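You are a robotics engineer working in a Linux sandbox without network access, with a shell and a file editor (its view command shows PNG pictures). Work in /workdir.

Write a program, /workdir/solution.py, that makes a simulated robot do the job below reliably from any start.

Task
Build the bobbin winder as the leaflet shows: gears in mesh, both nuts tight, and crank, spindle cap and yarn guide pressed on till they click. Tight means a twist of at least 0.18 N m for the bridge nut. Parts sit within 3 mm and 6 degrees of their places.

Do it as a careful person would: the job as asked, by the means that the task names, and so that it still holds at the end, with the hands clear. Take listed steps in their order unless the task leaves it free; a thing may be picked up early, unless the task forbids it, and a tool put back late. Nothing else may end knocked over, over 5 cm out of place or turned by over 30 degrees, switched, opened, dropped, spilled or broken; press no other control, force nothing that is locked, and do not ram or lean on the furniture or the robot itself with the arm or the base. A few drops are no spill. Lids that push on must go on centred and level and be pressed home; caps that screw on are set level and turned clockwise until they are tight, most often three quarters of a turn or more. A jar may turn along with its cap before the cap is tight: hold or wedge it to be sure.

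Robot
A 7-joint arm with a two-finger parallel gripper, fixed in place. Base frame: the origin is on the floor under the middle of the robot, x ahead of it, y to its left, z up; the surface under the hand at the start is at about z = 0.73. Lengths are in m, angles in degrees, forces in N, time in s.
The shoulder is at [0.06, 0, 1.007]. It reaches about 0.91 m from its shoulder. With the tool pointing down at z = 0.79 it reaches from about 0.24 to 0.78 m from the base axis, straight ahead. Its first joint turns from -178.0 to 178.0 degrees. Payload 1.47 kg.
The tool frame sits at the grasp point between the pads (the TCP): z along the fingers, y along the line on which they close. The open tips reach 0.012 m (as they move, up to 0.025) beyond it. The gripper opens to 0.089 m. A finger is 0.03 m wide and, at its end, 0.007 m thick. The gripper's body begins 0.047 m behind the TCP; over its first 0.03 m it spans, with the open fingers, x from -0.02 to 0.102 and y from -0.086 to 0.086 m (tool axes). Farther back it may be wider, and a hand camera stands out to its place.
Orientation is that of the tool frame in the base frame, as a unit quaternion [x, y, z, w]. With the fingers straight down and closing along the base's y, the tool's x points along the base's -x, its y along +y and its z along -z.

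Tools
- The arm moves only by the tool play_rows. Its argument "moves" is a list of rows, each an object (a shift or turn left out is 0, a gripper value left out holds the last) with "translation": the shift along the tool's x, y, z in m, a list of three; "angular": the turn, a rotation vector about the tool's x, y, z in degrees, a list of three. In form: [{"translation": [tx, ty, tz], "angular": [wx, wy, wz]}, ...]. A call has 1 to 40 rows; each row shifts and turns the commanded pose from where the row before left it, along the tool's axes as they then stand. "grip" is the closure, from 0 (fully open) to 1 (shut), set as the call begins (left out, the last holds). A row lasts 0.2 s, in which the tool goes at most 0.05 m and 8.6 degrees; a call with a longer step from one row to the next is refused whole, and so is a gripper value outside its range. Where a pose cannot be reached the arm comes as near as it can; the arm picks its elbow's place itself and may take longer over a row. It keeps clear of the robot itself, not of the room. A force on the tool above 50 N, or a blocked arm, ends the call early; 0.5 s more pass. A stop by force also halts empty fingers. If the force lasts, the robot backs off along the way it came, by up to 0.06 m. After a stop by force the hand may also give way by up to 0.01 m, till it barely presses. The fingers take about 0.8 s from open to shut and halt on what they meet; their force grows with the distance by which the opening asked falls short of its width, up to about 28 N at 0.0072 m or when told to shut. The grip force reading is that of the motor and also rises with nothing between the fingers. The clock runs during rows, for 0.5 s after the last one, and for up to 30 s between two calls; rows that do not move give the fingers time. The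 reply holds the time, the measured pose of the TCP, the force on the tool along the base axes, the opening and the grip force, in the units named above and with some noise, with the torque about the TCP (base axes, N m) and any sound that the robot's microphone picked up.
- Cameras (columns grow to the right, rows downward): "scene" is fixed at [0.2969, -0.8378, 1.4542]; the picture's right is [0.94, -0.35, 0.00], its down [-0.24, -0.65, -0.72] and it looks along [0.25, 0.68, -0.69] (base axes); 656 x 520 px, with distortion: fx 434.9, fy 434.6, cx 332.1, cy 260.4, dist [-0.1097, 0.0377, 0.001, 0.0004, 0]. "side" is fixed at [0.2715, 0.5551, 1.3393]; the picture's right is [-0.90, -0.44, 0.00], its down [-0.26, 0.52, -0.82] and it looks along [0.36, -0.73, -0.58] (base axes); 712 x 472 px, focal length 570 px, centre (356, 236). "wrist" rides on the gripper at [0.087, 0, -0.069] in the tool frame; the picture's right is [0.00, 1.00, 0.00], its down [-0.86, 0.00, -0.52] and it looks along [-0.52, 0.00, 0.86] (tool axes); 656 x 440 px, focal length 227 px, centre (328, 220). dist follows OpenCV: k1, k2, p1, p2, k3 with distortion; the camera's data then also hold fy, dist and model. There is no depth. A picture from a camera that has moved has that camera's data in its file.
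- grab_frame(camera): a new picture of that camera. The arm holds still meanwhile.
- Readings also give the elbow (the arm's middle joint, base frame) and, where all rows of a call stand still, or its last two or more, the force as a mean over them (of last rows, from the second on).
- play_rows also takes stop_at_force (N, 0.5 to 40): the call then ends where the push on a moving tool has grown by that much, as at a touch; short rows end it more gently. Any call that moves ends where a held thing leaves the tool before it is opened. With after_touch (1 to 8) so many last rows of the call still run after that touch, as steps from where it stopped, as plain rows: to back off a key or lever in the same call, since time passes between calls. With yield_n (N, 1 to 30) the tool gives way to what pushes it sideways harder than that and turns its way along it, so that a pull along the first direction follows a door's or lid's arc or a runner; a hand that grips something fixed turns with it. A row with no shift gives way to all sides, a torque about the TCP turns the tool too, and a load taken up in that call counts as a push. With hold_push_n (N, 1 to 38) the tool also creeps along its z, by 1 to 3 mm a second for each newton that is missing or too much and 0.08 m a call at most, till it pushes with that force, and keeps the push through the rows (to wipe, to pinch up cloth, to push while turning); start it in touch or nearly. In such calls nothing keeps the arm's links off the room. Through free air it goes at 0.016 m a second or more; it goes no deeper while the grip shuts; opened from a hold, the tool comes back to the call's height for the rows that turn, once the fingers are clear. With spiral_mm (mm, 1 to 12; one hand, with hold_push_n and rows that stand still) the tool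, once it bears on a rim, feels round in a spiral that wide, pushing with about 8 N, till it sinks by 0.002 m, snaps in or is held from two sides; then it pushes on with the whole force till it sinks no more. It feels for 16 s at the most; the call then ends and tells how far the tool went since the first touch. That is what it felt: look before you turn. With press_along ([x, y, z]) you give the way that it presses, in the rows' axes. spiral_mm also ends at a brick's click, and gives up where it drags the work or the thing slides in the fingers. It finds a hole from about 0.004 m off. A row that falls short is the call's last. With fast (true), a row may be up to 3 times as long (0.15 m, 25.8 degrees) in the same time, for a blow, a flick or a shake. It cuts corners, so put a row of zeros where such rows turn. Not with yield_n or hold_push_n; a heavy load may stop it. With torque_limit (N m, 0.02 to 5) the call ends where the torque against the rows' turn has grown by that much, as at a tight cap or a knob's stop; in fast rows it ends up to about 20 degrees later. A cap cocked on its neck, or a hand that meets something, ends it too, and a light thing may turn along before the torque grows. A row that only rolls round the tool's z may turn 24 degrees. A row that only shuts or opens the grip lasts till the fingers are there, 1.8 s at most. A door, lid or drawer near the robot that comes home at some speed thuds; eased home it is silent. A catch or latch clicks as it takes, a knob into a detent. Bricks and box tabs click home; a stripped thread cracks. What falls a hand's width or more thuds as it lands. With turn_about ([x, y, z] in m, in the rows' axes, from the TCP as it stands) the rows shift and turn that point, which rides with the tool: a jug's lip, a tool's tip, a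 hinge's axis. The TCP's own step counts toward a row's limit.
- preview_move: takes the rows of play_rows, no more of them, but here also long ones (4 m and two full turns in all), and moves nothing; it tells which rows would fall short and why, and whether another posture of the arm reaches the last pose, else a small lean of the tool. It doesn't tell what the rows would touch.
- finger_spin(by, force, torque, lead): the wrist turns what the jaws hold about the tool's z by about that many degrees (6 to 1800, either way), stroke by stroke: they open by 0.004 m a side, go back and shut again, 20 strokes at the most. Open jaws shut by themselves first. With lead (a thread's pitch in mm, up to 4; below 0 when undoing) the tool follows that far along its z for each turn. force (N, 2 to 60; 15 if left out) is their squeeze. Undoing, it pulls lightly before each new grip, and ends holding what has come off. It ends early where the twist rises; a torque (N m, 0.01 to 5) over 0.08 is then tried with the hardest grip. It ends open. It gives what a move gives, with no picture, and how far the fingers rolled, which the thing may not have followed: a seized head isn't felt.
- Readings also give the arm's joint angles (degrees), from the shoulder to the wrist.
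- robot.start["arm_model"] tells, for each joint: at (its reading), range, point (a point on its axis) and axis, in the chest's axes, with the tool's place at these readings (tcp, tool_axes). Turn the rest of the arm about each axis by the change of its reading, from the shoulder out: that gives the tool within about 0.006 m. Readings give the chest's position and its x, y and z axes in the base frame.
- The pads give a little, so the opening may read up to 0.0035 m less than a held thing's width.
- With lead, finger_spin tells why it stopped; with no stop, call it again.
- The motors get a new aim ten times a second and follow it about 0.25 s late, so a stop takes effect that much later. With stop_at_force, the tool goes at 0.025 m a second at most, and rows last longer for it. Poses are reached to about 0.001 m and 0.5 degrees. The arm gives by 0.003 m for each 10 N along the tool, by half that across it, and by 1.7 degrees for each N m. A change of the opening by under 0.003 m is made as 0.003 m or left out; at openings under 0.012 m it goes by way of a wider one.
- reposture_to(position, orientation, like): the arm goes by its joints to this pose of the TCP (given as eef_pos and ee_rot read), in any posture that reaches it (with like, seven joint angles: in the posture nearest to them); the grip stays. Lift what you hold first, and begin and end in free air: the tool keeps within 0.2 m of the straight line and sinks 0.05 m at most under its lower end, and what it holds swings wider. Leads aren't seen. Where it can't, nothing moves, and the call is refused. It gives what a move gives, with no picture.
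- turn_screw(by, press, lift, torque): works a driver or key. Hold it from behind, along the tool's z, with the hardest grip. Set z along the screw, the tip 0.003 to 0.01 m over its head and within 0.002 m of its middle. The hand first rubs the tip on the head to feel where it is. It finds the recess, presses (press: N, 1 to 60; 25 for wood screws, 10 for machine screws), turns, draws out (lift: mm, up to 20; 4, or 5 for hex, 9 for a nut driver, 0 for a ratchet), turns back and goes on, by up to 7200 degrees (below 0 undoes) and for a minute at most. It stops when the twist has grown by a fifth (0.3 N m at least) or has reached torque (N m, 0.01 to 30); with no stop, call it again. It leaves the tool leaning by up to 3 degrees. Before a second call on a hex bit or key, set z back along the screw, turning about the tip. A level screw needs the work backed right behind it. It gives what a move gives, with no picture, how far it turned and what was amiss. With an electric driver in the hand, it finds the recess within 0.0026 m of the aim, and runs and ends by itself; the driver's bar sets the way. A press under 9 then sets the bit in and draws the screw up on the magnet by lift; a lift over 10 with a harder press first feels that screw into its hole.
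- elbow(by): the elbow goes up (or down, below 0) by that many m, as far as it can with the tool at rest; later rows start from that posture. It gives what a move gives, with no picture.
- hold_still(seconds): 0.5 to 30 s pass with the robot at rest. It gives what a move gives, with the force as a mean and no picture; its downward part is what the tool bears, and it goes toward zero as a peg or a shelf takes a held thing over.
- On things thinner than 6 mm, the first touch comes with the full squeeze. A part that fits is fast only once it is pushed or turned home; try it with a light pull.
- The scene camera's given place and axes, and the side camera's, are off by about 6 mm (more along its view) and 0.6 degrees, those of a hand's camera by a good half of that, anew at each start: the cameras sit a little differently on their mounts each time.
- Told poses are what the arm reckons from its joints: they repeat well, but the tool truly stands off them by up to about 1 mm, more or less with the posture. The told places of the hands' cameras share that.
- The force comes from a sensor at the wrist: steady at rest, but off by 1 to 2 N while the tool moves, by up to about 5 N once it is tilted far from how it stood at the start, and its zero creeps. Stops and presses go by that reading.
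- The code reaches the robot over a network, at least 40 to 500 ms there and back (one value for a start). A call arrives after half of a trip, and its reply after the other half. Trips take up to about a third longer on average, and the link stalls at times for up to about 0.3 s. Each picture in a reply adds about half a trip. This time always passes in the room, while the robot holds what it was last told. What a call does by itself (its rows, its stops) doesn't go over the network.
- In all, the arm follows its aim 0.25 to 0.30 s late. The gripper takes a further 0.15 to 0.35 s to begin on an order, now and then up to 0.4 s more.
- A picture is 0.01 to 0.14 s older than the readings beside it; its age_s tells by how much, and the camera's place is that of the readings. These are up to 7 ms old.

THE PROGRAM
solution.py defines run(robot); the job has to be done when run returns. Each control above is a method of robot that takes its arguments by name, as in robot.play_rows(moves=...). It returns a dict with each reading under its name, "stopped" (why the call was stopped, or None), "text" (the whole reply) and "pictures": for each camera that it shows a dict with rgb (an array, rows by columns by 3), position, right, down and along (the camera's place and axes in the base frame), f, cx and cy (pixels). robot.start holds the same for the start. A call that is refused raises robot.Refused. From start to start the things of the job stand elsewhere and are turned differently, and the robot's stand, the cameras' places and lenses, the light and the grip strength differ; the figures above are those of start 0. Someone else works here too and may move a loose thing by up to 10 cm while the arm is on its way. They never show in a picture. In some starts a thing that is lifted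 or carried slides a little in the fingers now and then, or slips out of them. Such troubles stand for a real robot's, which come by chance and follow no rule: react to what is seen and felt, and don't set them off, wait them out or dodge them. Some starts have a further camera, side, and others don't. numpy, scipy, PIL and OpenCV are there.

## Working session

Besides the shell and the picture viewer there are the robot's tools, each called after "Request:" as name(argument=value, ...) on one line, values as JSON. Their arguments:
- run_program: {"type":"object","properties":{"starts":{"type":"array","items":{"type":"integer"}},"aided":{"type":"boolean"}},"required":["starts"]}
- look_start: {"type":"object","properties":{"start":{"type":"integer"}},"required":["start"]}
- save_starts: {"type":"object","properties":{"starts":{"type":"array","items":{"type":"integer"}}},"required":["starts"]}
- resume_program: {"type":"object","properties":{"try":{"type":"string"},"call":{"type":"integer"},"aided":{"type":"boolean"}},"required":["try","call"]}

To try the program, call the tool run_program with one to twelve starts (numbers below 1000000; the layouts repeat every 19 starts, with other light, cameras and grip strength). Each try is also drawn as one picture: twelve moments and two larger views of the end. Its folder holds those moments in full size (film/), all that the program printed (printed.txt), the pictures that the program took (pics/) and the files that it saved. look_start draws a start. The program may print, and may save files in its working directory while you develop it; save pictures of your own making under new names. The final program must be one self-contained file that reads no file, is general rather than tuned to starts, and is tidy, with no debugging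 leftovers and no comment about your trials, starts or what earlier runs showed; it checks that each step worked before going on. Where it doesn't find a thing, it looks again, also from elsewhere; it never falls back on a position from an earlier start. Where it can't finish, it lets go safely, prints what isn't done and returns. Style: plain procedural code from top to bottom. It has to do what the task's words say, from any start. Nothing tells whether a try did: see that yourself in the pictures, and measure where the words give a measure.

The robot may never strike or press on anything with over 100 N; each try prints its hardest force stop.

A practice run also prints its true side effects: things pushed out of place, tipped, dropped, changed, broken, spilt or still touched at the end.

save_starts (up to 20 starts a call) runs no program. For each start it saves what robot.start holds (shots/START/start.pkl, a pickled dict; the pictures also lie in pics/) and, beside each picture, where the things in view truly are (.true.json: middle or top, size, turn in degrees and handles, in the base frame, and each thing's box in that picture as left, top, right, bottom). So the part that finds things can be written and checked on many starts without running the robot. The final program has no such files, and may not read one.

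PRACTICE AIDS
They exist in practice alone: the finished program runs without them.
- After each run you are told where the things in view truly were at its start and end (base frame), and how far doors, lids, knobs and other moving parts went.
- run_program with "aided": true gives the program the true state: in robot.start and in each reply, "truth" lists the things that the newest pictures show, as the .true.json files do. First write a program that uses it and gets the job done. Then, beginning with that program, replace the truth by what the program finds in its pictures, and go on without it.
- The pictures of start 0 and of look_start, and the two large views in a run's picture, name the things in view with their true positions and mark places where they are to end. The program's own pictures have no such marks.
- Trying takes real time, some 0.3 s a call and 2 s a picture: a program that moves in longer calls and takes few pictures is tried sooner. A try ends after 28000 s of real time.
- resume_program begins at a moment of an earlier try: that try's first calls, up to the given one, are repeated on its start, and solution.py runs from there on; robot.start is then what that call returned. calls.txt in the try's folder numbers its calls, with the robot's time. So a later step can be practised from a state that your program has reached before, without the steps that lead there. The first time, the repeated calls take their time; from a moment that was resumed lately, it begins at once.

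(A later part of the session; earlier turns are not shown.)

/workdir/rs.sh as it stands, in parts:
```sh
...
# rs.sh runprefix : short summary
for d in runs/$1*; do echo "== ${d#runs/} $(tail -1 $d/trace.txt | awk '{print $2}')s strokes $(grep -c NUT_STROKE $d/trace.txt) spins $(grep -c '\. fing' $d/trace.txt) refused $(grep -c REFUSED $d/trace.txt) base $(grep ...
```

```bash
cd /workdir && cat src_038/*.py > solution.py && md5sum solution.py && cp -r src src_045; for s in 114 120 160; do echo == $s; grep -h "DROP\|FOUND\|SHIFT_CLEAR\|PRINT" runs/045_start$s/trace.txt | sed 's/array//g; s/  */ /g' | cut -c1-170 | tail -42; done
```

```text
e373b688820cb50ee1f1a88a090c1d78  solution.py
== 114
 210 384.4 DROP nut [-19. 67. 100.]
 214 389.3 PRINT Beginning again: the nut slipped out of the fingers.
 259 445.8 FOUND nut ('0.82', False, ([-104., 93., 6.]), 0) TRUE [(([-102., 92., 6.]), 0), (([-195., -131., 6.]), 0)]
 297 508.8 DROP nut [ -27. -112. 90.]
 301 513.6 PRINT Beginning again: the nut slipped out of the fingers.
 346 569.8 FOUND nut ('0.69', True, ([-22., -90., 15.]), 3) TRUE [(([ 0., 134., 70.]), 0), (([-22., -91., 16.]), 180)]
 346 569.8 SHIFT_CLEAR ('nut', 'drag', 'way -173', 'az -90 tilt 39')
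 367 631.0 PRINT Beginning again: the nut had to be shifted clear.
 412 689.8 FOUND nut ('0.71', True, ([-25., -91., 15.]), 2) TRUE [(([ 0., 134., 70.]), 0), (([-25., -92., 16.]), 180)]
 412 689.8 SHIFT_CLEAR ('nut', 'drag', 'way 110', 'az -105 tilt 39')
 434 755.0 PRINT Beginning again: the nut had to be shifted clear.
 479 815.0 FOUND nut ('0.75', True, ([-26., -90., 16.]), 3) TRUE [(([ 0., 134., 70.]), 0), (([-26., -91., 16.]), 180)]
 479 815.0 SHIFT_CLEAR ('nut', 'push', 'way -68', 'az -68 tilt 39')
 499 876.9 PRINT Beginning again: the nut had to be shifted clear.
 544 935.1 FOUND nut ('0.50', True, ([-27., 5., 41.]), 65) TRUE [(([ 0., 134., 70.]), 0), (([ -6., -124., 16.]), 180)]
 551 956.9 PRINT Beginning again: something is no longer where it was.
 594 1009.4 FOUND nut ('0.46', False, ([-201., -608., 13.]), 90) TRUE [(([ 0., 134., 70.]), 0), (([ -6., -124., 16.]), 180)]
 594 1009.4 SHIFT_CLEAR ('nut', 'drag', 'way 112', 'az -90 tilt 39')
 604 1058.8 PRINT Beginning again: the nut had to be shifted clear.
 648 1113.7 FOUND nut ('0.48', False, ([ 152., -590., 13.]), 90) TRUE [(([ 0., 134., 70.]), 0), (([ -6., -124., 16.]), 180)]
 648 1113.7 SHIFT_CLEAR None
 648 1113.7 PRINT Beginning again: the nut can't be reached.
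 690 1196.3 FOUND nut ('0.50', True, ([-27., 1., 43.]), 69) TRUE [(([ 0., 134., 70.]), 0), (([ -6., -124., 16.]), 180)]
 694 1217.4 PRINT Beginning again: the nut stands a little elsewhere.
 702 1227.2 PRINT Beginning again: something is no longer where it was.
 745 1280.5 FOUND nut ('0.50', True, ([-27., 2., 42.]), 68) TRUE [(([ 0., 134., 70.]), 0), (([ -6., -124., 16.]), 180)]
 755 1311.0 PRINT Beginning again: the fingers didn't get hold of the nut.
 761 1320.4 PRINT Not done: nut, crank, drive collar, bobbin, spindle cap, tension disc, yarn guide, tension weight.
== 120
 68 121.2 PRINT Beginning again: the double gear slipped out of the fingers.
 112 171.5 FOUND double gear ('0.70', False, ([-173., 361., 18.]), 0) TRUE [(([-173., 361., 18.]), 0)]
 263 415.6 DROP nut [-26. 46. 80.]
 267 420.6 PRINT Beginning again: the nut slipped out of the fingers.
 311 468.0 FOUND nut ('0.77', True, ([-62., 53., 10.]), 52) TRUE [(([ 136., -467., 6.]), 0), (([-60., 53., 11.]), 149)]
 370 557.5 FOUND nut ('0.82', False, ([-153., 201., 6.]), 0) TRUE []
 420 641.1 DROP nut [ 22. -82. 89.]
 424 645.7 PRINT Beginning again: the nut slipped out of the fingers.
 469 699.4 FOUND nut ('0.85', True, ([ 43., -80., 16.]), 2) TRUE [(([ 43., -80., 16.]), 180), (([ 1., 135., 64.]), 180)]
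 526 788.1 FOUND nut ('0.81', False, ([-157., 199., 6.]), 0) TRUE [(([-156., 199., 6.]), 180), (([ 1., 135., 64.]), 180)]
 601 911.9 PRINT Beginning again: the crank slipped out of the fingers.
 644 960.3 FOUND crank ('0.65', False, ([ 128., -151., 20.]), 0) TRUE [(([ 128., -151., 20.]), 0)]
 691 1034.4 DROP drive collar [35. 18. 79.]
 695 1039.3 PRINT Beginning again: the drive collar slipped out of the fingers.
 739 1092.3 FOUND drive collar ('0.86', True, ([35., 19., 24.]), 3) TRUE [(([35., 19., 26.]), 0)]
 798 1187.2 FOUND drive collar ('0.81', False, ([-152., 201., 6.]), 0) TRUE [(([-151., 201., 6.]), 0)]
 856 1281.4 DROP spindle cap [ 5. -116. 101.]
 860 1286.1 PRINT Beginning again: the spindle cap slipped out of the fingers.
 904 1334.0 FOUND spindle cap ('0.67', True, ([ 5., -116., 21.]), 21) TRUE [(([ 5., -116., 19.]), 0)]
 904 1334.0 SHIFT_CLEAR ('spindle cap', 'drag', 'way -104', 'az -105 tilt 0')
 925 1388.2 PRINT Beginning again: the spindle cap had to be shifted clear.
 969 1437.9 FOUND spindle cap ('0.70', True, ([ 5., -116., 21.]), 20) TRUE [(([ 5., -116., 19.]), 0)]
 969 1437.9 SHIFT_CLEAR ('spindle cap', 'drag', 'way 40', 'az 29 tilt 39')
 991 1492.0 PRINT Beginning again: the spindle cap had to be shifted clear.
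1035 1542.5 FOUND spindle cap ('0.71', True, ([ 36., -90., 20.]), 11) TRUE [(([ 36., -90., 19.]), 0)]
1035 1542.5 SHIFT_CLEAR ('spindle cap', 'drag', 'way 8', 'az 90 tilt 0')
1056 1592.4 PRINT Beginning again: the spindle cap had to be shifted clear.
1100 1644.3 FOUND spindle cap ('0.70', False, ([ 61., -87., 9.]), 0) TRUE [(([ 61., -87., 14.]), 48)]
1107 1671.5 PRINT Beginning again: the spindle cap rests otherwise than it seemed.
1110 1676.2 SHIFT_CLEAR ('spindle cap', 'drag', 'way 1', 'az 0 tilt 0')
1133 1721.0 PRINT Beginning again: the spindle cap had to be shifted clear.
1178 1770.9 FOUND spindle cap ('0.69', False, ([ 69., -88., 11.]), 90) TRUE [(([ 70., -88., 11.]), 90)]
1187 1786.0 PRINT Beginning again: the spindle cap rests otherwise than it seemed.
1248 1865.3 FOUND spindle cap ('0.70', False, ([ -92., -258., 9.]), 0) TRUE [(([ -90., -259., 11.]), 90)]
1301 2019.4 PRINT Beginning again: the spindle cap hasn't clicked.
1334 2061.6 PRINT Beginning again: the spindle cap isn't at its place.
1376 2109.1 FOUND spindle cap ('0.68', False, ([ 97., -177., 11.]), 90) TRUE [(([ 99., -178., 11.]), 90)]
1384 2122.5 PRINT Beginning again: the spindle cap rests otherwise than it seemed.
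1388 2129.1 PRINT Not done: spindle cap, tension disc, yarn guide, tension weight.
== 160
 978 1476.5 PRINT Beginning again: the spindle cap rests otherwise than it seemed.
 988 1490.1 PRINT Beginning again: the spindle cap rests otherwise than it seemed.
1076 1630.1 DROP tension disc [ 9. -129. 84.]
1080 1634.8 PRINT Beginning again: the tension disc slipped out of the fingers.
1124 1686.7 FOUND tension disc ('0.82', True, ([ 3., -114., 14.]), 2) TRUE [(([ 3., -115., 14.]), 0)]
1124 1686.7 SHIFT_CLEAR ('tension disc', 'drag', 'way 37', 'az 29 tilt 39')
1146 1743.8 PRINT Beginning again: the tension disc had to be shifted clear.
1190 1797.6 FOUND tension disc ('0.85', True, ([ 2., -114., 14.]), 1) TRUE [(([ 3., -115., 14.]), 0)]
1190 1797.6 SHIFT_CLEAR ('tension disc', 'drag', 'way -97', 'az 90 tilt 39')
1212 1857.0 PRINT Beginning again: the tension disc had to be shifted clear.
1256 1906.8 FOUND tension disc ('0.81', True, ([ -0., -127., 15.]), 3) TRUE [(([ -0., -127., 14.]), 0)]
1256 1906.8 SHIFT_CLEAR ('tension disc', 'drag', 'way -94', 'az -90 tilt 0')
1277 1965.1 PRINT Beginning again: the tension disc had to be shifted clear.
1322 2015.5 FOUND tension disc ('0.76', False, ([ -5., -168., 4.]), 0) TRUE [(([ -4., -167., 10.]), 23)]
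1391 2138.3 DROP yarn guide [ 30. -109. 106.]
1395 2142.8 PRINT Beginning again: the yarn guide slipped out of the fingers.
1440 2195.7 FOUND yarn guide ('0.88', True, ([ 30., -109., 42.]), 0) TRUE [(([ 30., -110., 43.]), 0)]
1499 2289.6 FOUND yarn guide ('0.70', False, ([ -7., -257., 8.]), 89) TRUE [(([ -7., -257., 8.]), 89)]
1538 2347.7 PRINT Beginning again: the yarn guide needed a second look.
1566 2395.0 DROP tension weight [ 20. -117. 98.]
1570 2399.3 PRINT Beginning again: the tension weight slipped out of the fingers.
1615 2450.2 FOUND tension weight ('0.50', False, ([-69., 692., 12.]), 90) TRUE [(([ 20., -75., 19.]), 0)]
1619 2463.0 PRINT Beginning again: something is no longer where it was.
1662 2514.3 FOUND tension weight ('0.54', False, ([-77., 689., 12.]), 90) TRUE [(([ 20., -75., 19.]), 0)]
1662 2514.3 SHIFT_CLEAR ('tension weight', 'drag', 'way -149', 'az 14 tilt 39')
1665 2547.3 PRINT Beginning again: the tension weight isn't where it seemed.
1707 2593.4 FOUND tension weight ('0.38', False, ([-61., 620., 12.]), 90) TRUE [(([ 20., -75., 19.]), 0)]
1707 2593.4 SHIFT_CLEAR ('tension weight', 'drag', 'way -50', 'az 45 tilt 19')
1716 2618.3 PRINT Beginning again: the tension weight had to be shifted clear.
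1761 2669.4 FOUND tension weight ('0.54', False, ([-74., 629., 12.]), 90) TRUE [(([ 20., -75., 19.]), 0)]
1765 2681.6 PRINT Beginning again: something is no longer where it was.
1808 2731.3 FOUND tension weight ('0.41', False, ([-61., 679., 12.]), 90) TRUE [(([ 20., -75., 19.]), 0)]
1808 2731.3 SHIFT_CLEAR ('tension weight', 'drag', 'way -169', 'az 14 tilt 39')
1817 2771.9 PRINT Beginning again: the tension weight had to be shifted clear.
1862 2825.0 FOUND tension weight ('0.42', False, ([-66., 676., 12.]), 90) TRUE [(([ 20., -75., 19.]), 0)]
1862 2825.0 SHIFT_CLEAR None
1862 2825.0 PRINT Beginning again: the tension weight can't be reached.
1903 2889.4 FOUND tension weight ('0.41', False, ([-69., 619., 12.]), 90) TRUE [(([ 20., -75., 19.]), 0)]
1907 2901.8 PRINT Beginning again: the tension weight stands a little elsewhere.
1914 2913.5 PRINT Beginning again: the tension weight stands a little elsewhere.
1925 2928.5 PRINT Beginning again: the fingers met something beside the tension weight.
1931 2937.2 PRINT Not done: tension weight.
```

```bash
cd /workdir && grep -n -i "above\|50 N\|too hard\|blocked" runs/045_start160/trace.txt | cut -c1-330 | head
```

```text
(no output)
```

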